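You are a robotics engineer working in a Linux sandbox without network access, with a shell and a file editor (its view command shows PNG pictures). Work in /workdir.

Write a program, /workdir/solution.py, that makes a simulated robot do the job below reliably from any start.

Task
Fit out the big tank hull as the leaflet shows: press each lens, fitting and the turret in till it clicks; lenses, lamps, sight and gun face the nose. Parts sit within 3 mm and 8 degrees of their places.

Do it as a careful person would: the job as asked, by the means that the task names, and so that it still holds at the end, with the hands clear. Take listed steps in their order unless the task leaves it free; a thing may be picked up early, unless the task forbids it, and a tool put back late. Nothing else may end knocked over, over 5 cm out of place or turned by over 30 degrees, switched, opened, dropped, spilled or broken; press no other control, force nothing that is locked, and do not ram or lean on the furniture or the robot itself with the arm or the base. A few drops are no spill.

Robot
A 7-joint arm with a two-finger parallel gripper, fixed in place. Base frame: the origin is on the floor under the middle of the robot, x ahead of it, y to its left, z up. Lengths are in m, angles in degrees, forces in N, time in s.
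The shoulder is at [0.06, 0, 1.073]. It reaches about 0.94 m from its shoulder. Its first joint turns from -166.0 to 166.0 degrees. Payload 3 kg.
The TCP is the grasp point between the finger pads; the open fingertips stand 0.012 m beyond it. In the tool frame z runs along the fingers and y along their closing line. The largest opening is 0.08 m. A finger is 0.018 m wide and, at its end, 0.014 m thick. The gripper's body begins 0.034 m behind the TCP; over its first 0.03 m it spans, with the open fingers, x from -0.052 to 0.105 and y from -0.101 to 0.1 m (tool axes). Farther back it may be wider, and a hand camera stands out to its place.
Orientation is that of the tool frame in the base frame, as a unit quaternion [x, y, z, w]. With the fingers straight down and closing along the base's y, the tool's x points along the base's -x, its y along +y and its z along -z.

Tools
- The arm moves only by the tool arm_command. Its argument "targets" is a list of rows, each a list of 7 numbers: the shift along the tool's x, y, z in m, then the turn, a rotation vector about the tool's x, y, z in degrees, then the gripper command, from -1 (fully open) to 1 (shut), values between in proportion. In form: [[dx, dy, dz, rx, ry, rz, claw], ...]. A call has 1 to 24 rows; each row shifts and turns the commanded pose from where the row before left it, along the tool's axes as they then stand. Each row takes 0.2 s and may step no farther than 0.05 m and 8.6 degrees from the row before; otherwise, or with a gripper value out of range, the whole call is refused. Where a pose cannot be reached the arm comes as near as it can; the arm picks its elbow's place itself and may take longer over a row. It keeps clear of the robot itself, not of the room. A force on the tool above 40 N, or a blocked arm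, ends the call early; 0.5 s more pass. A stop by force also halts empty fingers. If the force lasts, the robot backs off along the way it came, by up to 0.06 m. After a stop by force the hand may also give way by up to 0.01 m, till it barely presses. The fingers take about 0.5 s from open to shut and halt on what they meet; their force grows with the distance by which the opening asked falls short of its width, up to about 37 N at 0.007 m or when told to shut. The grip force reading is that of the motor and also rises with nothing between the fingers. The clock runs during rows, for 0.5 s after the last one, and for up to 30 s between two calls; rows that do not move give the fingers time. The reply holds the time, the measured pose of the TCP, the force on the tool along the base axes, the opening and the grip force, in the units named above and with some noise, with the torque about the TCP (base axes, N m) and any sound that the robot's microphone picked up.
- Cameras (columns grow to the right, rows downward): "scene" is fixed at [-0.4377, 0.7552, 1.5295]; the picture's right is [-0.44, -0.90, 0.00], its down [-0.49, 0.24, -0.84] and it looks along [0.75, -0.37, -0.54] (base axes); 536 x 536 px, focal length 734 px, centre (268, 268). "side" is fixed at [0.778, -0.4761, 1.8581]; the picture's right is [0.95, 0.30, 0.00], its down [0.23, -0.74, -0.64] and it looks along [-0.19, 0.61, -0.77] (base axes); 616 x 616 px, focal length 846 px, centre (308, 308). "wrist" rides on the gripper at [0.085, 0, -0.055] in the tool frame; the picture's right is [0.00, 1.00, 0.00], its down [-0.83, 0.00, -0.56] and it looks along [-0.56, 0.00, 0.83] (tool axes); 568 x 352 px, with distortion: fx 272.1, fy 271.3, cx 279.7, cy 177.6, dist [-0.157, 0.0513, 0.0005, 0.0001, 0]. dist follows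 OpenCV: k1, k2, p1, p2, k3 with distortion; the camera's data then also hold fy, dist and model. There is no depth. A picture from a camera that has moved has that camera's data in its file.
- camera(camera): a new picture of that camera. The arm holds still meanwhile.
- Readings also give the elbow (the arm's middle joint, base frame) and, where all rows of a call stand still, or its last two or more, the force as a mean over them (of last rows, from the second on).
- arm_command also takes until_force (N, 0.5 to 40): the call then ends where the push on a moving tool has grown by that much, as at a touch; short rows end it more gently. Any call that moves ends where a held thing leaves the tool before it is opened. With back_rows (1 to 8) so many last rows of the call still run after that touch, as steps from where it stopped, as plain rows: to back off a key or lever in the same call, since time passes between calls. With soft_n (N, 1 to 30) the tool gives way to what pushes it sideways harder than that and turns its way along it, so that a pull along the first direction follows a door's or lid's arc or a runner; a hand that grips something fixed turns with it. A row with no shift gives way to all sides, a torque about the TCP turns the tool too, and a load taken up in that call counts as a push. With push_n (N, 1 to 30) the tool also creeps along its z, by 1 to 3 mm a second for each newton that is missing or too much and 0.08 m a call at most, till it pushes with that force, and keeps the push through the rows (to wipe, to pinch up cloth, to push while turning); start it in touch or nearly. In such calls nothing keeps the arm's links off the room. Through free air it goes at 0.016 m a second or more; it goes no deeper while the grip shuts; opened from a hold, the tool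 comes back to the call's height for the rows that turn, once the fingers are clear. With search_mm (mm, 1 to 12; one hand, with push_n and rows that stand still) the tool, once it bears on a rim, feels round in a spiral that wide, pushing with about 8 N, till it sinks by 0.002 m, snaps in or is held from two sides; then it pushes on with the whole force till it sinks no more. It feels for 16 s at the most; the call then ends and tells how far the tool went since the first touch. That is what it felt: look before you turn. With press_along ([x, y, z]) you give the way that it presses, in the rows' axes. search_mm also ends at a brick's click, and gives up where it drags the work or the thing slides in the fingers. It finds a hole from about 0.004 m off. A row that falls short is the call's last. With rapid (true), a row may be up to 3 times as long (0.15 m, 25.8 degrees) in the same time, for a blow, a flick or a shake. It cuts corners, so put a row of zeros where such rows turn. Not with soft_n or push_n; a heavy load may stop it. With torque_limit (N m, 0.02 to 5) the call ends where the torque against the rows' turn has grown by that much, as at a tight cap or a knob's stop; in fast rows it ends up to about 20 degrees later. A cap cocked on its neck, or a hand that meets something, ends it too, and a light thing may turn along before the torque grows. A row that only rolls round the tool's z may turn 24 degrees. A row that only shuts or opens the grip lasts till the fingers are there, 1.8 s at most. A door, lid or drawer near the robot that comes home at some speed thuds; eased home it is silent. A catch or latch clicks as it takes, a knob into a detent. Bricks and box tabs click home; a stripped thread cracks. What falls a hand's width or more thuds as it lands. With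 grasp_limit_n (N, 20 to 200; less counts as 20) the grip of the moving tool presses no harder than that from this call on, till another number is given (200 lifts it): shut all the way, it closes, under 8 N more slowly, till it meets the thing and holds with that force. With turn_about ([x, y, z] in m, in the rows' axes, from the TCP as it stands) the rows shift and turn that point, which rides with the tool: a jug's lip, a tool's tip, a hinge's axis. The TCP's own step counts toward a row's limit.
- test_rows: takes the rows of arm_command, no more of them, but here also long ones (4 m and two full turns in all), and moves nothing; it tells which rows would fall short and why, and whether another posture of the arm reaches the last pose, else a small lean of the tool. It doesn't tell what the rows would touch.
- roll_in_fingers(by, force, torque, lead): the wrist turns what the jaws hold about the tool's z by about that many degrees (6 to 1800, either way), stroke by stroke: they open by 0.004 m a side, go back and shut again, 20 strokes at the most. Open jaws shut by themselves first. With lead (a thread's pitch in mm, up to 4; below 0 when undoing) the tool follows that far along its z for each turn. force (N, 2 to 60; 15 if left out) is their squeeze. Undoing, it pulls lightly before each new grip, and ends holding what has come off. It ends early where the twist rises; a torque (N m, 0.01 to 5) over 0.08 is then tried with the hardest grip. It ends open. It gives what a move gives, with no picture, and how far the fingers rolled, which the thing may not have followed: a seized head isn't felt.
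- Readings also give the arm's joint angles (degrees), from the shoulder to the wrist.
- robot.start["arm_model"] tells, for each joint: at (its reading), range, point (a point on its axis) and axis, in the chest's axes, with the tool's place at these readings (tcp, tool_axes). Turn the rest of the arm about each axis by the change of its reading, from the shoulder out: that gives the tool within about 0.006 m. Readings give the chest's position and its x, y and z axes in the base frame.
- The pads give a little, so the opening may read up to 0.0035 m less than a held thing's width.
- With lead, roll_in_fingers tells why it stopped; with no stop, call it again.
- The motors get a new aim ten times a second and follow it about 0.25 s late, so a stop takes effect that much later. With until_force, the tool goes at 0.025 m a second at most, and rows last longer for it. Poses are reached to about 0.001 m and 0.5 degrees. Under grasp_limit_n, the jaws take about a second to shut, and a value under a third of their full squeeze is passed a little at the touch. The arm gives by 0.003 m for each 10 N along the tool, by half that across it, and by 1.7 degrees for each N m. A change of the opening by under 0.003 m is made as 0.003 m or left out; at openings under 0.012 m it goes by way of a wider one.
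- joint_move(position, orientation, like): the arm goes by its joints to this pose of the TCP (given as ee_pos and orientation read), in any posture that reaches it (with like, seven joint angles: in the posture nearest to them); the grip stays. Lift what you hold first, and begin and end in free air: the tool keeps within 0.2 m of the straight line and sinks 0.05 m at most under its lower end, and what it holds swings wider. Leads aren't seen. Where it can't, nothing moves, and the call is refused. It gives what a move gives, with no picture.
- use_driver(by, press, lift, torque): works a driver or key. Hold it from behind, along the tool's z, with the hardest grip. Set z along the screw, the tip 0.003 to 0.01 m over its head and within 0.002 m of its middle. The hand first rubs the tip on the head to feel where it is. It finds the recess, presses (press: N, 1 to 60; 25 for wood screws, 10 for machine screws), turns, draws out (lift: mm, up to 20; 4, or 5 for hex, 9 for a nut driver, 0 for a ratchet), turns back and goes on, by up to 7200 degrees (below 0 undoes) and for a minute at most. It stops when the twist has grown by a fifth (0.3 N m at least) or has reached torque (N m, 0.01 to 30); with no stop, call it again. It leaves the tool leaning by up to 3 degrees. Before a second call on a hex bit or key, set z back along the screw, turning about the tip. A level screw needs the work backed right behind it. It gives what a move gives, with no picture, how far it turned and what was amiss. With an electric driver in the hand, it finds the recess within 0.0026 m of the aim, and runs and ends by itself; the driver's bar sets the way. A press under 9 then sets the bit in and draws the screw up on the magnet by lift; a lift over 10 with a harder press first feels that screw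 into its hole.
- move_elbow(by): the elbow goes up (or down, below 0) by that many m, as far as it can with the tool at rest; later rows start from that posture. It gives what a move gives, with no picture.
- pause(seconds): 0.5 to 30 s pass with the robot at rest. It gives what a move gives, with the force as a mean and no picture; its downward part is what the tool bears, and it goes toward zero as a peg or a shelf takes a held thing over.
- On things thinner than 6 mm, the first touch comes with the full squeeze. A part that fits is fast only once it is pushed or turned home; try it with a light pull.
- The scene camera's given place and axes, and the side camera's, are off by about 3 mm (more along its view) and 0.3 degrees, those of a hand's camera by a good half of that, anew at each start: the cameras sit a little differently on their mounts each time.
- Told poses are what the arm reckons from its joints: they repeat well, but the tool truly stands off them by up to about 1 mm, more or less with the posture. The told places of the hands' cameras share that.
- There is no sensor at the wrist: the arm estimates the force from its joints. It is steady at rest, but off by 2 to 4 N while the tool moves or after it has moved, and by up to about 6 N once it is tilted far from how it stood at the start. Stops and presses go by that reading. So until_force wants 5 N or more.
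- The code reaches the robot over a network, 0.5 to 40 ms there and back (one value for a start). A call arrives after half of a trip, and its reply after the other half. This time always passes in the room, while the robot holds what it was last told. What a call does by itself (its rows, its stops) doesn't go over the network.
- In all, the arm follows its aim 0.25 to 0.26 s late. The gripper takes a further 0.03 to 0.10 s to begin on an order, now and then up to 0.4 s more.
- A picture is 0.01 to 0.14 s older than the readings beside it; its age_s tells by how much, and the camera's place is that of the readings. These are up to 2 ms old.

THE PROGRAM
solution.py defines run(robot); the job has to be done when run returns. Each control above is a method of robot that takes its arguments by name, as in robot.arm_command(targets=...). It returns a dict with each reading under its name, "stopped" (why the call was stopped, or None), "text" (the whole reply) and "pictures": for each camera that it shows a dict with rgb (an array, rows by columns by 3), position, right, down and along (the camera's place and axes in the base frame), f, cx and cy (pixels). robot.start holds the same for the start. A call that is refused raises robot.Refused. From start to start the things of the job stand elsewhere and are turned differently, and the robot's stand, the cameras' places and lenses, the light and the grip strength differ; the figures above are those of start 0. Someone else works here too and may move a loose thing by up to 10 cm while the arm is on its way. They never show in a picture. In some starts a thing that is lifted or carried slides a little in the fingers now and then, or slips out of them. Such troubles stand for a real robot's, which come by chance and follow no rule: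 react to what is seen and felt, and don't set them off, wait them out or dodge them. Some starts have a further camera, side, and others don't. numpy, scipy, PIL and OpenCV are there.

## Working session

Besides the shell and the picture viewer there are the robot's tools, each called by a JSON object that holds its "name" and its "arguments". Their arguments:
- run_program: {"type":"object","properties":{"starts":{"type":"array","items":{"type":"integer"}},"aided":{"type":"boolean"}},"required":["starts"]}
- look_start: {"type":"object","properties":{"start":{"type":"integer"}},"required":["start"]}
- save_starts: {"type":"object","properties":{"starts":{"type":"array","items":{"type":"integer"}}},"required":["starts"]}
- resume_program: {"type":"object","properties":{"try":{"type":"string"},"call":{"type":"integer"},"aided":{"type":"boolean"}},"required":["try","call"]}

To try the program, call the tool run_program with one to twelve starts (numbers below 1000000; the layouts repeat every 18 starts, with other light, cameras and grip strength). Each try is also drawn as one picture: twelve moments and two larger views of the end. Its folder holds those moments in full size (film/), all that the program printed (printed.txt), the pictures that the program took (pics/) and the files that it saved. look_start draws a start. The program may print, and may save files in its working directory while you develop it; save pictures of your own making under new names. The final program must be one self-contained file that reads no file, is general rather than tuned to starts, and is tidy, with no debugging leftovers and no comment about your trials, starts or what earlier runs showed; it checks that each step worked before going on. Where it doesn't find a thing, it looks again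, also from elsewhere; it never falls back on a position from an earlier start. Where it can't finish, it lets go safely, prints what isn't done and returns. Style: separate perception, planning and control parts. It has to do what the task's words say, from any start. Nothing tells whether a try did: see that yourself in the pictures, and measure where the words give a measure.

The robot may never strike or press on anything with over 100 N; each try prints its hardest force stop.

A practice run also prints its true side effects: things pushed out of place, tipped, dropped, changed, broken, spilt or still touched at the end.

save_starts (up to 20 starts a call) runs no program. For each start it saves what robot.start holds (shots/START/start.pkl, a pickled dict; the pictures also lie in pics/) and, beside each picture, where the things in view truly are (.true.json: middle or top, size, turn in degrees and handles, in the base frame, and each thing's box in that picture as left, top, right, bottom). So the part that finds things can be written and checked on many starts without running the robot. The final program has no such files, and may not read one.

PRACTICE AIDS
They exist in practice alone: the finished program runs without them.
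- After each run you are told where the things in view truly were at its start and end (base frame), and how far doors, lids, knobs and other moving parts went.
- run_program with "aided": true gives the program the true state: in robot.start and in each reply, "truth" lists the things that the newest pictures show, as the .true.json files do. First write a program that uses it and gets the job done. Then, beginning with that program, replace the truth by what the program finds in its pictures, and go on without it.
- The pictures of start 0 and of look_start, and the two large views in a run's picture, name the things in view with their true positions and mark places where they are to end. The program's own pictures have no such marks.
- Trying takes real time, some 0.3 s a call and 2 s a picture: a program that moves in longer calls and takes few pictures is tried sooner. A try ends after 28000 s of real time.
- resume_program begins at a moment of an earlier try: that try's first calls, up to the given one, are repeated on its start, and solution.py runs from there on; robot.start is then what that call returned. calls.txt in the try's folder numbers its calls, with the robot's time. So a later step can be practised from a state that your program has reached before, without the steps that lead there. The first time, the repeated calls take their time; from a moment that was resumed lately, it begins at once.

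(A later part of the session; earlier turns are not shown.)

```bash
cd /workdir; cat src/40_find.py
```

```text
# ================================================== perception: finding things

USUAL_MAT_HEIGHT = 0.7415       # a first guess; the fit of the hull tells the true height
TRAY_FLOOR = 3.7 * MM           # over the mat
TRAY_RIM = 11 * MM
SHARP_RANGE = 0.34              # small parts are told apart up to this distance from the hand camera
GOOD_MERIT = 0.4


@dataclass(eq=False)
class Thing:
    kind: Kind
    pose: np.ndarray
    merit: float = 1.0
    doubtful: bool = False      # it may have fallen over, so it wants a look from several sides
    failed_grasps: list = field(default_factory=list)
    refuted: list = field(default_factory=list)     # poses that the fingers have shown to be wrong
    slides: int = 0

    @property
    def place(self):
        return self.pose[:3, 3]

    @property
    def middle(self):
        return apply(self.pose, self.kind.centre)

    @property
    def body(self):
        return apply(self.pose, self.kind.solids[0])

    def boxes(self, margin=0.0):
        return [(self.pose, solid.min(axis=0) - margin, solid.max(axis=0) + margin) for solid in self.kind.solids]

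    def covers(self, point, margin=5 * MM):
        return gap(point[None], self.boxes()) < margin

    def hides(self, eye, points):
        back = inverse(self.pose)
        return np.any([sight_crosses_box(apply(back, eye), apply(back, points), low, high)
                       for _, low, high in self.boxes(-MM)], axis=0)


def gap(points, boxes, enough=np.inf):
    """The least distance from the points to the boxes (pose, low, high), below zero inside one; exact up to enough."""
    least, lowest, highest = np.inf, points.min(axis=0), points.max(axis=0)
    for pose, low, high in boxes:
        middle, half = pose[:3, :3] @ (low + high) / 2 + pose[:3, 3], (high - low) / 2
        if np.max(np.maximum(lowest - middle, middle - highest) - np.abs(pose[:3, :3]) @ half) <= enough:
            beyond = np.abs((points - middle) @ pose[:3, :3]) - half
            distances = np.linalg.norm(np.maximum(beyond, 0), axis=1) + np.minimum(beyond.max(axis=1), 0)
            least = min(least, distances.min())
    return least


def level_grid(centre, half, step, height):
    ticks = np.arange(-half, half + step / 2, step)
    x, y = np.meshgrid(ticks + centre[0], ticks + centre[1])
    return np.stack([x, y, np.full_like(x, height)], axis=-1)


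def find_work_area(pictures, reach):
    """The middle of the green mat with its blue trays, or None."""
    grid = level_grid(reach.shoulder, 1.1, 0.01, USUAL_MAT_HEIGHT)
    best_area, best = 60, None
    for paint in map(Paint, pictures):
        mat, tray = paint.at("mat", grid) > 0.5, paint.at("tray", grid) > 0.5
        count, labels = cv2.connectedComponents(cv2.dilate((mat | tray).astype(np.uint8), np.ones((5, 5))))
        for label in range(1, count):
            region = labels == label
            area, middle = min((mat & region).sum(), (tray & region).sum()), grid[region].mean(axis=0)
            if area > best_area and 0.3 < reach.radius(middle) < 0.95:
                best_area, best = area, middle
    return best


class Rectangle:
    """The smallest level rectangle round some points."""

    def __init__(self, points, level):
        middle, size, angle = cv2.minAreaRect(np.float32(points[:, :2] / MM))
        self.place = np.array([*np.multiply(middle, MM), level])
        self.pose, self.half = make_pose(self.place, turn(Z, angle)), np.multiply(size, MM / 2)

    def beyond(self, points):
        """How far the points lie outside, below zero inside."""
        return (np.abs(apply(inverse(self.pose), points)[..., :2]) - self.half).max(axis=-1)

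    def walls(self, thickness, height):
        x, y = self.half
        spans = [((-x, -y), (thickness - x, y)), ((x - thickness, -y), (x, y)),
                 ((-x, -y), (x, thickness - y)), ((-x, y - thickness), (x, y))]
        return [(self.pose, np.array([*low, 0.0]), np.array([*high, height])) for low, high in spans]


class Floor:
    """The mat and the trays round the hull. The leaflet stands behind the mat's far edge."""

    STEP = 2.5 * MM

    def __init__(self, paints, hull, bearing):
        self.level = float(hull.place[2])
        grid = level_grid(hull.place, 0.52, self.STEP, self.level)
        mat, tray = self._map(paints, "mat", grid, 0.0), self._map(paints, "tray", grid + TRAY_RIM * Z, 0.35)
        _, regions = cv2.connectedComponents(cv2.dilate(mat | tray, np.ones((12, 12))))
        near_hull = np.linalg.norm(grid - hull.place, axis=-1) < 0.2
        work = regions == np.bincount(regions[near_hull & (mat > 0)], minlength=1).argmax()
        on_mat = np.concatenate([grid[work & (mat > 0)], apply(hull.pose, HULL.corners * [1, 1, 0])])
        self.mat = Rectangle(on_mat, self.level)
        self.outward = max((turn(Z, angle) @ self.mat.pose[:3, 0] for angle in (0, 90, 180, 270)),
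                           key=lambda way: way @ turn(Z, bearing) @ X)
        self.back = float(np.percentile(on_mat @ self.outward, 99.8))
        count, labels, stats, _ = cv2.connectedComponentsWithStats(tray * work)
        self.trays = [Rectangle(grid[labels == label], self.level) for label in range(1, count)
                      if stats[label, cv2.CC_STAT_AREA] * self.STEP ** 2 > 0.012]

    @staticmethod
    def _map(paints, material, grid, share):
        """Where the material shows in more than this share of the pictures that cover the place."""
        votes = sum((paint.at(material, grid) > 0.5) - share * paint.picture.shows(grid) for paint in paints)
        return cv2.morphologyEx((votes > 0).astype(np.uint8), cv2.MORPH_OPEN, np.ones((5, 5)))

    def rims(self):
        return [box for tray in self.trays for box in tray.walls(5 * MM, TRAY_RIM)]

    def beyond(self, point):
        """How far the point lies outside the mat and the trays."""
        return float(min(area.beyond(point) for area in [self.mat] + self.trays))

    def height(self, point):
        return TRAY_FLOOR if any(tray.beyond(point) < 0 for tray in self.trays) else 0.0

    def flat_height(self, points, margin=0.02):
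        """How far the floor under the points is over the mat, if it is one flat stretch; else None."""
        for tray in self.trays:
            beyond = tray.beyond(points)
            if beyond.min() < margin:
                return TRAY_FLOOR if beyond.max() < -margin else None
        return 0.0 if self.mat.beyond(points).max() < -margin else None

    def past_back(self, points):
        """How far the points reach into the room behind the mat, where the leaflet leans back."""
        return float(np.max(points @ self.outward - self.back - 0.33 * (points[:, 2] - self.level)))


def blobs(paint, kind, height):
    """Pixels in the middle of patches of the kind's materials that have a fitting size."""
    picture = paint.picture
    mask = cv2.morphologyEx((paint.of(kind.own) > 0.5).astype(np.uint8), cv2.MORPH_CLOSE, np.ones((3, 3)))
    _, _, stats, middles = cv2.connectedComponentsWithStats(mask)
    for area, middle in zip(stats[1:, cv2.CC_STAT_AREA], middles[1:]):
        if area >= 8 and picture.rays(middle)[2] < -0.3:
            point = picture.on_level(middle, height + kind.centre[2])
            scale = picture.focal[0] / np.linalg.norm(point - picture.eye)
            if 0.08 < area / (scale ** 2 * np.prod(np.sort(kind.size)[1:])) < 3.0:
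                yield middle


def search_outline(paint, kind, pixel, height, rests):
    """A few unlike poses, best first, that lay the kind's outline on the patch at this pixel."""
    tried = []
    for rest in rests:
        point = paint.picture.on_level(pixel, height + apply(rest, kind.centre)[2])
        patch = Patch(paint, kind, point)
        for yaw in range(0, 360 // len(kind.turns) if is_upright(rest) else 360, 10):
            pose = make_pose(rotation=turn(Z, yaw)) @ rest
            tried.append(patch.best_shift(shifted(pose, point - apply(pose, kind.centre))))
    tried.sort(key=lambda entry: -entry[0])
    poses = []
    for score, pose in tried:
        if score > max(0.4, 0.8 * tried[0][0]) and all(kind.angle(pose, other) > 25 for other in poses):
            poses.append(pose)
    return poses[:4]


def polish_outline(paint, kind, pose):
    pivot = make_pose(apply(pose, kind.centre))
    patch = Patch(paint, kind, pivot[:3, 3])
    return max((patch.best_shift(pivot @ make_pose(rotation=turn(Z, angle)) @ inverse(pivot) @ pose)
                for angle in (-6, -3, 0, 3, 6)), key=lambda entry: entry[0])[1]


def settle(paint, kind, guess, shift, twist):
    """The part that rests near guess, fitted by its edges and judged by its edges and colours."""
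    if len(kind.turns) > 2 and is_upright(guess):
        twist = 0.0
    fit = fit_edges([paint.picture], kind.edges, guess, [shift, shift, 0.2 * MM, 0, 0, twist])
    return Thing(kind, fit.pose, fit.support * overlap(paint, kind, fit.pose) * min(1.0, fit.pieces / 12))


def floor_height(paint, kind, pixel, level):
    """The height of the tray or mat that surrounds the patch at this pixel, or None."""
    around = paint.picture.on_level(pixel, level + kind.centre[2])
    around = around + np.pad(circle(0.6 * np.linalg.norm(kind.size) + 3 * MM), ((0, 0), (0, 1)))
    tray, mat = paint.at("tray", around).mean(), paint.at("mat", around).mean()
    if tray + mat < 0.3:
        return None
    return level + (TRAY_FLOOR if tray > 0.6 * mat else 0.0)


def in_plain_view(picture, part, others):
    """Whether the picture shows the whole of the part, near enough and not behind the other things."""
    hidden = np.any([~picture.shows(part.body)] + [other.hides(picture.eye, part.body) for other in others], axis=0)
    return hidden.mean() < 0.15 and np.linalg.norm(part.middle - picture.eye) < SHARP_RANGE + part.kind.radius


def find_parts(paint, kinds, level, tank):
    """The loose parts that the picture shows on the trays and the mat; tank lists the hull and what is on it."""
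    picture, found = paint.picture, []
    for kind in kinds:
        for pixel in blobs(paint, kind, level):
            height = floor_height(paint, kind, pixel, level)
            rough = Thing(kind, make_pose(picture.on_level(pixel, level + kind.centre[2]) - kind.centre))
            if height is None or not in_plain_view(picture, rough, tank):
                continue
            for pose in search_outline(paint, kind, pixel, height, [np.eye(4)]):
                part = settle(paint, kind, polish_outline(paint, kind, pose), 1.5 * kind.grain, 4.0)
                if kind.mark and kind.mark_facing(part.pose, picture.eye) < 0.15:
                    part.merit *= 0.7
                found.append(part)
    return found


def recognise(paint, part):
    """Correct the part's pose and merit from a picture that shows its last place."""
    reversals = (0, 180) if part.kind.mark and is_upright(part.pose) else (0,)
    guesses = [part.pose @ make_pose(rotation=turn(Z, angle)) for angle in reversals]
    best = max((settle(paint, part.kind, guess, 2 * MM, 4.0) for guess in guesses), key=lambda thing: thing.merit)
    part.pose, part.merit = best.pose, best.merit


def identify(paints, part, loosely, dropped, blocks):
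    """The part as several pictures show it, upright or fallen; loosely allows for an uneven bed."""
    kind, pictures = part.kind, [paint.picture for paint in paints]
    edges = Edges().join(kind.edges, np.eye(4)).join(kind.details, np.eye(4))
    spread = [2 * MM, 2 * MM, 3 * MM, 8, 8, 5] if loosely else [1.5 * MM, 1.5 * MM, 1.5 * MM, 0, 0, 5]
    guesses = []
    for paint, rest in itertools.product(paints, kind.rests):
        pixel = paint.picture.project(part.middle)
        for pose in search_outline(paint, kind, pixel, part.body[:, 2].min(), [rest]):
            if all(kind.angle(pose, other) > 15 or difference(pose, other)[0] > 4 * MM for other in guesses):
                guesses.append(pose)
    guesses.sort(key=lambda pose: -sum(overlap(paint, kind, pose) for paint in paints))
    found = [Thing(kind, part.pose, 0.0)]
    for guess in guesses[:24]:
        fit = fit_edges(pictures, edges, guess, spread, blocks=blocks)
        overlaps = sorted(overlap(paint, kind, fit.pose) for paint in paints)
        found.append(Thing(kind, fit.pose, fit.support * np.mean(overlaps[-2:] + overlaps) * min(1.0, fit.pieces / 24)))

    def belief(thing):
        refuted = dropped and any(kind.angle(thing.pose, wrong) < 20 for wrong in part.refuted)
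        return thing.merit * (1.0 + (0.07 if dropped else 0.15) * thing.pose[2, 2]) * (0.7 if refuted else 1.0)

    found.sort(key=belief, reverse=True)
    log("  identify", kind.name, *["%.2f:%.0f" % (t.merit, np.degrees(np.arccos(np.clip(t.pose[2, 2], -1, 1)))) for t in found[:5]])
    return found[0]


def edge_directions(picture):
    """For each pixel the way that its edge runs, as a complex number of twice the angle; small without an edge."""
    image = np.log(cv2.GaussianBlur(picture.rgb, (0, 0), 1.0) + 25.0)
    slope = (cv2.Sobel(image, cv2.CV_32F, 1, 0) + 1j * cv2.Sobel(image, cv2.CV_32F, 0, 1)) / 8
    return (slope ** 2).mean(axis=2) / ((np.abs(slope) ** 2).mean(axis=2) + 0.008 ** 2)


def has_slid(kind, held, before, now):
    """Whether the part, which the picture before shows at the pose held, now shows elsewhere between the fingers."""
    mask = np.zeros(before.rgb.shape[:2], np.uint8)
    for solid in kind.solids:
        fill_outline(mask, before.project(apply(before.tool @ held, solid)), 1)
    mask = cv2.dilate(mask, np.ones((5, 5))) * cv2.erode(before.open_view(), np.ones((3, 3)))
    old, new = edge_directions(before) * mask, edge_directions(now)
    likeness = {rows: (old * np.conj(np.roll(new, -rows, axis=0))).real.sum() / (np.abs(old) ** 2).sum()
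                for rows in range(-20, 21)}
    best = max(likeness, key=likeness.get)
    log("  inhand", likeness[0], best, likeness[best])
    return likeness[0] < 0.2 or (abs(best) >= 3 and likeness[best] > likeness[0] + 0.04)


def fit_tank(picture, guess, fitted, shift, twist, hiding=()):
    """Fit the hull, with the parts that are on it (fitted, in its frame), near guess."""
    edges = Edges().join(HULL.edges, np.eye(4))
    for part in fitted:
        edges.join(part.kind.edges, part.pose)
    blocks = [box for part in fitted for box in Thing(part.kind, guess @ part.pose).boxes(-MM)]
    blocks += [box for thing in hiding for box in thing.boxes(MM)]
    upright = make_pose(guess[:3, 3], turn(Z, heading(guess[:3, 0])))
    return fit_edges([picture], edges, upright, [shift, shift, 0.5 * shift, 0.1, 0.1, twist], blocks=blocks)


def find_hull(paint, level, fitted, hiding=()):
    found = []
    for pixel in blobs(paint, HULL, level):
        if floor_height(paint, HULL, pixel, level) is None:
            continue
        for pose in search_outline(paint, HULL, pixel, level, [np.eye(4)])[:1]:
            for reverse in (0, 180):
                guess = pose @ make_pose(rotation=turn(Z, reverse))
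                guess = polish_outline(paint, HULL, polish_outline(paint, HULL, guess))
                fit = fit_tank(paint.picture, guess, fitted, 4 * MM, 2.0, hiding)
                if fit.pieces > 150 and fit.support > 0.58:
                    found.append(Thing(HULL, fit.pose, fit.support))
    return max(found, key=lambda hull: hull.merit, default=None)


class Bench:
    """What is known of the work: the hull, its slots, the floor and the loose parts."""

    def __init__(self):
        self.hull, self.floor, self.loose = None, None, []
        self.slots = leaflet_slots()
        self.level, self.level_readings = USUAL_MAT_HEIGHT, []
        self.dismissed = []     # what was taken for a part, but is none
        self.dropped = set()    # kinds of which a part may have fallen

    def note_level(self, height):
        """Take one more reading of the mat's height into account."""
        self.level_readings.append(height)
        change = float(np.median(self.level_readings)) - self.level
        self.level += change
        for part in self.loose:
            part.pose = shifted(part.pose, change * Z)

    def seat(self, slot):
        return (self.seat(slot.carrier) if slot.carrier else self.hull.pose) @ slot.seat

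    def fitted(self):
        """The parts that are in, in the hull's frame."""
        return [Thing(slot.kind, (slot.carrier.seat if slot.carrier else np.eye(4)) @ slot.seat)
                for slot in self.slots if slot.filled]

    def tank(self):
        return [self.hull] + [Thing(part.kind, self.hull.pose @ part.pose) for part in self.fitted()]

    def obstacles(self, but=None):
        things = [thing for thing in self.tank()[1:] + self.loose if thing is not but]
        return ([(self.hull.pose, *box) for box in hull_boxes()] + self.floor.rims()
                + [box for thing in things for box in thing.boxes()]
                + [(thing.pose, *rim_box(*SIGHT_SOCKET)) for thing in things if thing.kind.name == "turret"])

    def top(self):
        return max(apply(thing.pose, thing.kind.corners)[:, 2].max() for thing in self.tank() + self.loose)

    def on_hull(self, point):
        return bool(np.all(np.abs(apply(inverse(self.hull.pose), point)[:2]) < HULL.size[:2] / 2)
                    and point[2] > self.level + 0.03)

    def stands_ready(self, part):
        return is_upright(part.pose) and not self.on_hull(part.middle)

    @staticmethod
    @contextmanager
    def supposing(part, pose):
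        """For a moment, take the part to be at this pose."""
        real, part.pose = part.pose, pose
        try:
            yield
        finally:
            part.pose = real

    def take_stock(self, paint, wanted=None):
        """Bring the list of loose parts up to date with a picture; the wanted part is checked in any case."""
        picture, tank = paint.picture, self.tank()
        shown = [part for part in self.loose if part is wanted or in_plain_view(picture, part, tank)]
        unseen = [part for part in self.loose if part not in shown]
        for part in shown:
            recognise(paint, part)
        kinds = list(dict.fromkeys(slot.kind for slot in self.slots if not slot.filled))
        found = [replace(part, doubtful=part.kind in self.dropped)
                 for part in find_parts(paint, kinds, self.level, tank) if self.plausible(part)]

        def rank(part):
            return part.merit + 4 * part.kind.radius + 0.1 * (part in shown) + 0.5 * (not is_upright(part.pose))

        still_there = [part for part in shown if part.merit > (0.7 if is_upright(part.pose) else 0.4) * GOOD_MERIT]
        self.loose = []
        for part in sorted(still_there + unseen + found, key=rank, reverse=True):
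            if not any(other.covers(part.middle) or part.covers(other.middle)
                       or (part in found and other.hides(picture.eye, part.middle)) for other in self.loose):
                self.loose.append(part)
        for part in found if wanted and wanted not in self.loose else ():
            if part in self.loose and part.kind is wanted.kind and part.covers(wanted.middle):
                wanted.pose, wanted.merit = part.pose, part.merit
                self.loose[self.loose.index(part)] = wanted
                break
        log("  stock", *["%s%s %.2f" % ("+" if p in found else "" if p in self.loose else "-", p.kind.name, p.merit) for p in dict.fromkeys(shown + unseen + self.loose) if p in shown or p in found or p not in self.loose])

    def others(self, part):
        """The loose parts, but for this one and what has been listed in its very place."""
        return [other for other in self.loose if other is not part and not other.covers(part.middle, MM)]

    def screens(self, part):
        """The things that may hide the part."""
        return self.tank()[1 if self.on_hull(part.middle) else 0:] + self.others(part)

    def share_hidden(self, part, eye):
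        return float(np.any([other.hides(eye, part.body) for other in self.screens(part)] or [False], axis=0).mean())

    def confirm(self, paints, part):
        """List the part with the pose that these pictures show, or strike it off; tells whether it is there."""
        blocks = [box for other in self.screens(part) for box in other.boxes(-MM)]
        found = identify(paints, part, self.on_hull(part.middle), part.kind in self.dropped, blocks)
        there = found.merit > 1.1 * GOOD_MERIT and not self.in_tank(found.middle)
        if there:
            part.pose, part.merit, part.doubtful = found.pose, found.merit, False
            self.loose = self.others(part) + [part]
        else:
            self.dismiss(part)
        log([dump("inspect", paint.picture, kind=part.kind.name, pose=part.pose) for paint in paints] and "")
        log("INSPECT", part.kind.name, there, found.merit, part.middle * 1e3, part.pose[:3, 2])
        return there

    def dismiss(self, part):
        self.loose = [other for other in self.loose if other is not part]
        self.dismissed.append(Thing(part.kind, part.pose))

    def in_tank(self, point):
        """Whether the point lies within the hull, its turret ring or a part that is fitted."""
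        return ((self.hull.covers(point, 3 * MM) and not self.on_hull(point))
                or np.linalg.norm(point - apply(self.hull.pose, TURRET_HOLE * MM)) < 0.02
                or any(part.covers(point, 2 * MM) for part in self.tank()[1:]))

    def plausible(self, part):
        """Whether a part that one picture seems to show is worth believing in."""
        return (part.merit > GOOD_MERIT and not self.in_tank(part.middle)
                and not any(other.kind is part.kind and other.covers(part.middle, MM) for other in self.dismissed))

    def bed_height(self, picture, pixel, kind):
        """The height of the turret, deck or floor on which a part at this pixel would lie; None off the work."""
        for bed in [thing for thing in self.tank() if thing.kind.name in ("hull", "turret")][::-1]:
            height = bed.body[:, 2].max()
            if bed.covers(picture.on_level(pixel, height + kind.centre[2]) - kind.centre[2] * Z, 2 * MM):
                return height
        point = picture.on_level(pixel, self.level + kind.centre[2])
        if self.floor.beyond(point) > 0.06 or self.floor.past_back(point[None]) > 0.02:
            return None
        return self.level + self.floor.height(point)

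    def strays(self, paint, kind):
        """What may be unlisted parts of this kind, lying anyhow on the floor or on the tank; the likeliest first."""
        picture, found = paint.picture, []
        for pixel in blobs(paint, kind, self.level + DECK_HEIGHT / 2):
            height = self.bed_height(picture, pixel, kind)
            if height is None:
                continue
            point = picture.on_level(pixel, height + kind.centre[2])
            if (np.linalg.norm(point - picture.eye) < SHARP_RANGE
                    and not any(other.hides(picture.eye, point) for other in self.tank()[1:] + self.loose)):
                found += [settle(paint, kind, pose, 1.5 * kind.grain, 5.0)
                          for pose in search_outline(paint, kind, pixel, height, kind.rests)]
        return sorted((part for part in found if part.merit > 1.1 * GOOD_MERIT), key=lambda part: -part.merit)

    def candidates(self, kind):
        """The surest loose parts of this kind, no more than there are free slots for."""
        parts = sorted((part for part in self.loose if part.kind is kind), key=lambda part: -part.merit)
        return parts[:len(self.free_slots(kind))]

    def free_slots(self, kind):
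        return [slot for slot in self.slots if slot.kind is kind and not slot.filled]

    def nearest_free_slot(self, part):
        return min(self.free_slots(part.kind), key=lambda slot: np.linalg.norm(self.seat(slot)[:3, 3] - part.place))

    def come_to_rest(self, part):
        """The part's pose, sunk till it touches what is under it."""
        if self.on_hull(part.middle):
            return part.pose
        return shifted(part.pose, (self.level + self.floor.height(part.middle) - part.body[:, 2].min()) * Z)

    def doubt_slots(self, place):
        """Something has popped out with the fingers at this place, so no part near it counts as fast."""
        for slot in self.slots:
            if np.linalg.norm(apply(self.seat(slot), slot.kind.crown) - place) < 0.075:
                slot.fast = False

    def spot_hull(self, paint, hiding=()):
        """Find the hull anywhere in the picture, at any likely height while that of the mat is unknown."""
        for offset in (0,) if self.level_readings else (0, 10, -10, 20, -20, 30, -30, 40, -40):
            hull = find_hull(paint, self.level + offset * MM, self.fitted(), hiding)
            if hull:
                self.hull = hull
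                self.level = self.level if self.level_readings else float(hull.place[2])
                return True
        return False

    def follow_hull(self, picture, hiding=()):
        """Correct the hull's pose from a close picture; tells whether it was found near its last place."""
        fit = Fit(self.hull.pose, 0.0, 0)
        for shift, twist in ((1.2 * MM, 0.6), (6 * MM, 3.0))[0 if self.level_readings else 1:]:
            if fit.support < 0.66:
                new = fit_tank(picture, self.hull.pose, self.fitted(), shift, twist, hiding)
                fit = new if new.pieces >= 30 and new.support > fit.support else fit
                log("  hull", new.support, new.pieces, (new.pose - self.hull.pose)[:3, 3] * 1e3, "z %.1f" % (new.pose[2, 3] * 1e3))
        if fit.support < 0.52:
            return False
        self.hull = Thing(HULL, fit.pose, fit.support)
        self.note_level(fit.pose[2, 3])
        return True
```

```bash
cd /workdir; cat src/70_job.py
```

```text
# ================================================== the job

def backed(tool, distance):
    return shifted(tool, -distance * tool[:3, 2])


class NotFound(Setback):
    """A thing did not show anywhere."""


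class Job:
    WIDE_VIEW, CLOSE_VIEW = 0.31, 0.19      # heights of the hand camera over the mat
    HOVER = 0.05
    ATTEMPTS = 30                           # for each kind of part
    REGRASPS = 3                            # after so many slides in a row, a part is tried in its slot as it is

    def __init__(self, robot):
        self.arm = Arm(robot)
        self.reach = self.arm.reach
        self.bench = Bench()
        self.plan = Planner(self.reach, self.bench)
        self.load = None
        self.hull_in_doubt = False
        self.last_seen = {}     # for kinds of which a part has gone missing, where it was
        self.tried = []         # the places at which the hand has gone for a part

    # ---- looking

    def go(self, goal):
        self.arm.move(*self.plan.route(self.arm.tool, goal, self.load))

    def look_at(self, target, height, swivel=0.0):
        if not self.load:
            self.arm.want_opening(0.08)
        self.go(self.plan.view(target, height, swivel))
        return Paint(self.arm.look())

    def look_round(self, part, count):
        """So many close pictures of the part, from the sides that show it best."""
        height = self.CLOSE_VIEW + part.body[:, 2].min() - self.bench.level
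        return [self.look_at(part.middle, height, swivel) for swivel in sorted(self.plan.swivels(part, height)[:count])]

    def in_hand(self):
        return [Thing(self.load.part.kind, self.arm.tool @ self.load.held)] if self.load else []

    def seek_hull(self, likely):
        """Look for the hull at the likely place, then all round the robot; returns the picture that shows it."""
        bench = self.bench
        bearing = 0.0 if likely is None else self.reach.bearing(likely)
        around = [self.reach.shoulder + turn(Z, bearing + angle) @ X * 0.68
                  for angle in (0, 20, -20, 45, -45, 70, -70, 95, -95)]
        for target in ([] if likely is None else [likely]) + around:
            paint = self.look_at(target, self.WIDE_VIEW)
            if bench.spot_hull(paint, self.in_hand()):
                log("seek hull", bench.hull.merit, bench.hull.place, heading(bench.hull.pose[:3, 0]))
                return paint
        raise NotFound("the hull was not found")

    def renew_hull(self):
        """Find the hull afresh."""
        self.seek_hull(self.bench.hull.place)
        self.hull_in_doubt = not self.bench.follow_hull(self.look_at(self.bench.hull.place, self.CLOSE_VIEW).picture)

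    def survey(self):
        """Find the hull, map the mat and list the parts on the trays."""
        bench = self.bench
        paints = [self.seek_hull(find_work_area(self.arm.fixed_views(), self.reach))]
        bearing = self.reach.bearing(bench.hull.place)
        across = bench.hull.pose[:3, 0]
        paints += [self.look_at(bench.hull.place + side * 0.22 * across, self.WIDE_VIEW) for side in (1, -1)]
        bench.floor = Floor(paints, bench.hull, bearing)
        for offset in (-0.04, 0.0, 0.04):
            paint = self.look_at(bench.hull.place + offset * bench.floor.outward, self.CLOSE_VIEW)
            if not bench.follow_hull(paint.picture):
                self.renew_hull()
        log("floor", "%.1f" % (bench.level * 1e3), *[tray.place for tray in bench.floor.trays])
        for tray in sorted(bench.floor.trays, key=lambda tray: tray.place @ across):
            for offset in (-0.06, 0.06):
                paints.append(self.look_at(tray.place + offset * bench.floor.outward, self.CLOSE_VIEW))
                bench.take_stock(paints[-1])
        bench.floor = Floor(paints, bench.hull, bearing)

    def note_lost(self, kind, place):
        """A part of this kind lies somewhere near the place, any way up."""
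        self.last_seen[kind] = place
        self.bench.dropped.add(kind)

    def inspect(self, part):
        """Look at the part from three sides to learn how it lies; tells whether it is there."""
        return self.bench.confirm(self.look_round(part, 3), part)

    def search(self, kind, near):
        """Look over the bench till one more loose part of this kind shows."""
        bench = self.bench
        known = [part for part in bench.loose if part.kind is kind]
        for target, height, swivel in self.plan.search_views(near):
            paint = self.look_at(target, height, swivel)
            dump("search", paint.picture, kind=kind.name)
            bench.take_stock(paint)
            fresh = [part for part in bench.loose if part.kind is kind and part not in known]
            if any(bench.plausible(part) and self.inspect(part) for part in fresh or bench.strays(paint, kind)):
                return
        bench.dismissed.clear()
        raise NotFound(f"no loose {kind.name} was found")

    # ---- handling

    def approach(self, part, grasp):
        """Check the part from close by and bring the open fingers round it; returns the tool's pose aimed at."""
        arm, bench, expected = self.arm, self.bench, part.pose
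        hover = backed(part.pose @ grasp.tool, self.HOVER)
        paints = self.look_round(part, 1) if bench.share_hidden(part, apply(hover, arm.mount[:3, 3])) > 0.3 else []
        arm.want_opening(grasp.opening)
        self.go(hover)
        log("  hidden", bench.share_hidden(part, apply(hover, arm.mount[:3, 3])))
        bench.take_stock(paints[0] if paints else Paint(arm.look()), wanted=part)
        log("  close look", part.merit, difference(expected, part.pose)[0] * 1e3, difference(expected, part.pose)[1], part.place * 1e3, heading(part.pose[:3, 0]), arm.joints)
        if part not in bench.loose:
            self.last_seen[part.kind] = expected[:3, 3]
            raise Setback(f"the {part.kind.name} was not where it had been")
        tool = part.pose @ grasp.tool
        if difference(expected, part.pose)[1] > 15 or not self.plan.has_room(tool, grasp.opening, part):
            raise Setback(f"the {part.kind.name} needs another grasp")
        if arm.feel_toward(backed(tool, 0.025), 12.0) and arm.feel_toward(backed(tool, 0.6 * MM), 7.0):
            arm.settle_at(tool)
        if difference(arm.tool, tool)[0] > 3 * MM:
            part.failed_grasps.append(tool)
            part.doubtful = self.hull_in_doubt = True
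            arm.move(backed(tool, self.HOVER), step=0.01)
            raise Setback(f"the hand did not get to the {part.kind.name}")
        return tool

    def take(self, part, grasp):
        """Grip the part and lift it."""
        arm, hold = self.arm, grasp.hold
        tool = self.approach(part, grasp)
        arm.set_opening(0.0)
        log("  gripped", arm.opening * 1e3, (inverse(tool) @ arm.tool)[:3, 3] * 1e3, turn_vector((inverse(tool) @ arm.tool)[:3, :3]), arm.force)
        if not -3.5 * MM - hold.slack < arm.opening - hold.width < 0.5 * MM + hold.slack:
            part.failed_grasps.append(tool)
            part.refuted.append(part.pose)
            part.doubtful = True
            if arm.opening < 1.5 * MM:
                self.bench.dismiss(part)
                self.last_seen[part.kind] = part.middle
            self.let_go(grasp.opening)
            raise Setback(f"the grip on the {part.kind.name} was not right")
        miss = inverse(arm.tool) @ tool
        between_pads = make_pose(miss[:3, 3] * [1, 0, 1], turn(Y, turn_vector(miss[:3, :3])[1]))
        self.load = load = Load(part, grasp, between_pads @ inverse(grasp.tool), arm.opening)
        self.bench.loose.remove(part)
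        if self.bench.share_hidden(part, apply(arm.tool, arm.mount[:3, 3])) == 0:
            load.picture = arm.look()
        arm.move(shifted(arm.tool, 0.012 * Z), step=6 * MM)
        if load.picture is None:
            arm.move(self.plan.lifted(arm.tool, load))
            load.picture = arm.look()
        dump("gripped", load.picture, kind=part.kind.name, held=load.held)

    def let_go(self, opening):
        arm = self.arm
        arm.set_opening(opening)
        self.load = None
        clear = backed(arm.tool, 0.024)
        if not arm.follow([clear], 8 * MM):
            arm.move(clear, step=8 * MM)

    def still_holding(self):
        return self.arm.opening > 0.4 * self.load.width

    def check_load(self, picture):
        """See whether the part still sits in the fingers as it did."""
        load, part = self.load, self.load.part
        dump("inhand", picture, kind=part.kind.name, held=load.held, hull=self.bench.hull.pose, filled=[slot.filled for slot in self.bench.slots])
        if abs(self.arm.opening - load.width) > 2 * MM:
            raise Setback(f"the {part.kind.name} has moved in the fingers")
        if part.slides < self.REGRASPS and load.picture and has_slid(part.kind, load.held, load.picture, picture):
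            part.slides += 1
            raise Setback(f"the {part.kind.name} has slid in the fingers")

    def set_down(self, pose):
        """Lower the load till it touches down, and let go of it."""
        arm, load, part = self.arm, self.load, self.load.part
        self.go(shifted(load.tool_for(pose), 0.014 * Z))
        arm.follow([shifted(load.tool_for(pose), -0.003 * Z)], MM, until_force=5.0)
        log("  set down", (arm.tool - load.tool_for(pose))[:3, 3] * 1e3, turn_vector((inverse(load.tool_for(pose)) @ arm.tool)[:3, :3]), arm.force)
        if not self.still_holding():
            raise Setback(f"the {part.kind.name} slipped out")
        part.doubtful |= load.grasp.hold.slack > 0 or not self.bench.stands_ready(part)
        part.refuted = [pose @ inverse(part.pose) @ wrong for wrong in part.refuted]
        part.pose = self.bench.come_to_rest(Thing(part.kind, pose))
        self.bench.loose.append(part)
        self.let_go(self.plan.leaving_opening(arm.tool, load))

    def line_up(self, slot, turned):
        """Bring the load over its slot by sight; returns the tool's pose with the part seated."""
        arm, bench, load = self.arm, self.bench, self.load
        for _ in range(4):
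            expected = load.tool_for(bench.seat(slot) @ turned)
            self.go(self.plan.lifted(expected, load))
            picture = arm.look()
            self.check_load(picture)
            if not bench.follow_hull(picture, self.in_hand()):
                self.seek_hull(bench.hull.place)
                continue
            seated = load.tool_for(bench.seat(slot) @ turned)
            distance, angle = difference(expected, seated)
            log("  lined up", distance * 1e3, angle, arm.joints)
            if distance < 6 * MM and angle < 4.0:
                return seated
        raise Setback(f"the {slot.kind.name} could not be lined up")

    def press_in(self, slot, transfer):
        """Press the load into its slot till it clicks, and let go of it."""
        arm = self.arm
        for offset in (0.0, 2.2 * MM, -2.2 * MM):
            seated = self.line_up(slot, transfer.turn)
            mouth = shifted(seated, (slot.depth + 2 * MM) * Z + offset * np.cross(seated[:3, 1], Z))
            arm.move(shifted(mouth, 3 * MM * Z), step=0.01)
            arm.move(mouth)
            arm.press(slot.depth + 5 * MM)
            clicked = arm.heard_snap()
            log("  pressed", clicked, (arm.tool - seated)[:3, 3] * 1e3)
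            if not self.still_holding():
                raise Setback(f"the {slot.kind.name} slipped out")
            if clicked or arm.tool[2, 3] - seated[2, 3] < max(2.2 * MM, slot.depth - 4.5 * MM):
                slot.filled = True
                self.let_go(transfer.leaving)
                slot.fast = slot.clicked = clicked or arm.heard_snap()
                return
        self.hull_in_doubt = transfer.part.doubtful = True
        transfer.part.refuted.append(transfer.part.pose)
        raise Setback(f"the {slot.kind.name} did not go in")

    def thumb_in(self, slot):
        """Press on a part that stands in its slot with the shut fingertips."""
        arm = self.arm
        slot.thumbed += 1
        self.go(self.plan.lifted(arm.tool))
        if not self.bench.follow_hull(arm.look()):
            self.renew_hull()
        tool = self.plan.thumb(slot)
        if tool is None:
            raise Setback(f"the {slot.kind.name} cannot be pressed from above")
        arm.set_opening(0.0)
        self.go(shifted(tool, 0.014 * Z))
        arm.move(shifted(tool, 0.008 * Z))
        arm.press(0.012, past_click=True)
        log("  THUMB", slot.kind.name, arm.snapped, (arm.tool - tool)[:3, 3] * 1e3)
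        level = abs(arm.tool[2, 3] - tool[2, 3]) < 2 * MM
        slot.fast = slot.clicked = arm.heard_snap() or (slot.clicked and level)
        if slot.fast and slot.carrier:
            slot.carrier.fast = True
        if not slot.fast and (slot.thumbed >= 2 or not level):
            slot.filled, slot.thumbed = False, 0
            self.note_lost(slot.kind, tool[:3, 3])
        arm.move(shifted(arm.tool, 0.015 * Z))

    def advance(self, parts):
        """Press one of these parts into its slot, or else make a move that helps toward that."""
        bench, plan = self.bench, self.plan

        def urgency(part):
            tries = sum(np.linalg.norm(place - part.middle) < 0.015 for place in self.tried)
            return bench.on_hull(part.middle) + self.reach.radius(part.place) - 0.4 * tries

        for part in sorted(parts, key=urgency, reverse=True):
            slot = bench.nearest_free_slot(part)
            fitting = plan.fitting(part, slot)
            transfer = fitting or plan.tipping(part) or plan.staging(part, slot) or plan.clearing(part)
            log(part.kind.name, part.place * 1e3, transfer and (round(transfer.cost), round(float(transfer.grasp.hold.width), 4), round(np.degrees(np.arccos(min(1, -(transfer.part.pose @ transfer.grasp.tool)[2, 2]))))))
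            if transfer:
                log(*([] if fitting else ["  staging", transfer.part.kind.name, transfer.goal[:3, 3] * 1e3, transfer.part.pose[:3, 2], transfer.goal[:3, 2]]))
                self.tried.append(part.middle)
                self.take(transfer.part, transfer.grasp)
                if fitting:
                    self.press_in(slot, transfer)
                else:
                    self.set_down(transfer.goal)
                return
            part.doubtful = True
        raise Setback(f"no grasp suits the {parts[0].kind.name}")

    def work_on(self, kind):
        """Take the next step toward filling the free slots of this kind."""
        bench = self.bench
        parts = bench.candidates(kind)
        doubtful = [part for part in parts if part.doubtful]
        if doubtful:
            place = doubtful[0].middle
            bench.take_stock(self.look_at(place, self.CLOSE_VIEW + 0.03), wanted=doubtful[0])
            if not self.inspect(doubtful[0]):
                self.last_seen[kind] = place
        elif len(parts) < len(bench.free_slots(kind)) and (kind in self.last_seen or not parts):
            self.search(kind, self.last_seen.pop(kind, bench.hull.place))
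        else:
            self.advance(parts)

    def empty_hand(self):
        """Put the load back where it was taken from, or note that it has slipped out."""
        part = self.load.part
        self.arm.set_opening(0.0)
        if self.still_holding():
            self.set_down(part.pose)
        else:
            self.note_lost(part.kind, (part.middle + self.in_hand()[0].middle) / 2)
            self.load = None
            log("LOST at", self.last_seen[part.kind] * 1e3)

    def fit_all(self, kind):
        """Work on till all parts of this kind are fast in their slots, or the attempts are used up."""
        bench = self.bench
        for _ in range(self.ATTEMPTS):
            for place in self.arm.heard_pops():
                bench.doubt_slots(place)
            unsure = [slot for slot in bench.slots if slot.filled and not slot.fast and slot.thumbed < 3]
            try:
                if self.load:
                    self.empty_hand()
                elif self.hull_in_doubt:
                    self.renew_hull()
                elif unsure:
                    self.thumb_in(unsure[-1])
                elif bench.free_slots(kind):
                    self.work_on(kind)
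                else:
                    return
            except Setback as setback:
                print("Setback:", setback)
                log("SETBACK", setback)
                if isinstance(setback, NotFound) and not bench.candidates(kind):
                    return

    def fit_out(self):
        """Survey the bench, go through the leaflet's steps, and once more through those that are left undone."""
        slots = self.bench.slots
        for _ in range(3):
            try:
                self.survey()
                break
            except Setback as setback:
                print("Setback:", setback)
        else:
            return
        for kind in 2 * list(dict.fromkeys(slot.kind for slot in slots)):
            undone = [slot for slot in slots if slot.kind is kind and not slot.fast]
            if undone and all(slot.carrier is None or slot.carrier.fast for slot in undone):
                self.fit_all(kind)

    def withdraw(self):
        """Put down what is still in the fingers, if need be right where the hand is, and take the hand clear."""
        arm = self.arm
        with suppress(Setback):
            if self.load:
                self.empty_hand()
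        with suppress(Setback):
            if self.load:
                arm.feel_toward(shifted(arm.tool, (self.bench.level + FINGERTIP - arm.tool[2, 3]) * Z), 5.0)
                self.let_go(self.load.width + 6 * MM)
            arm.move(shifted(self.plan.lifted(arm.tool), 0.06 * Z))

    def report(self):
        undone = [slot.kind.name for slot in self.bench.slots if not slot.fast]
        print("Not fitted: " + ", ".join(undone) if undone else "All parts have clicked home.")


def run(robot):
    job = Job(robot)
    try:
        job.fit_out()
    finally:
        job.withdraw()
        job.report()
```

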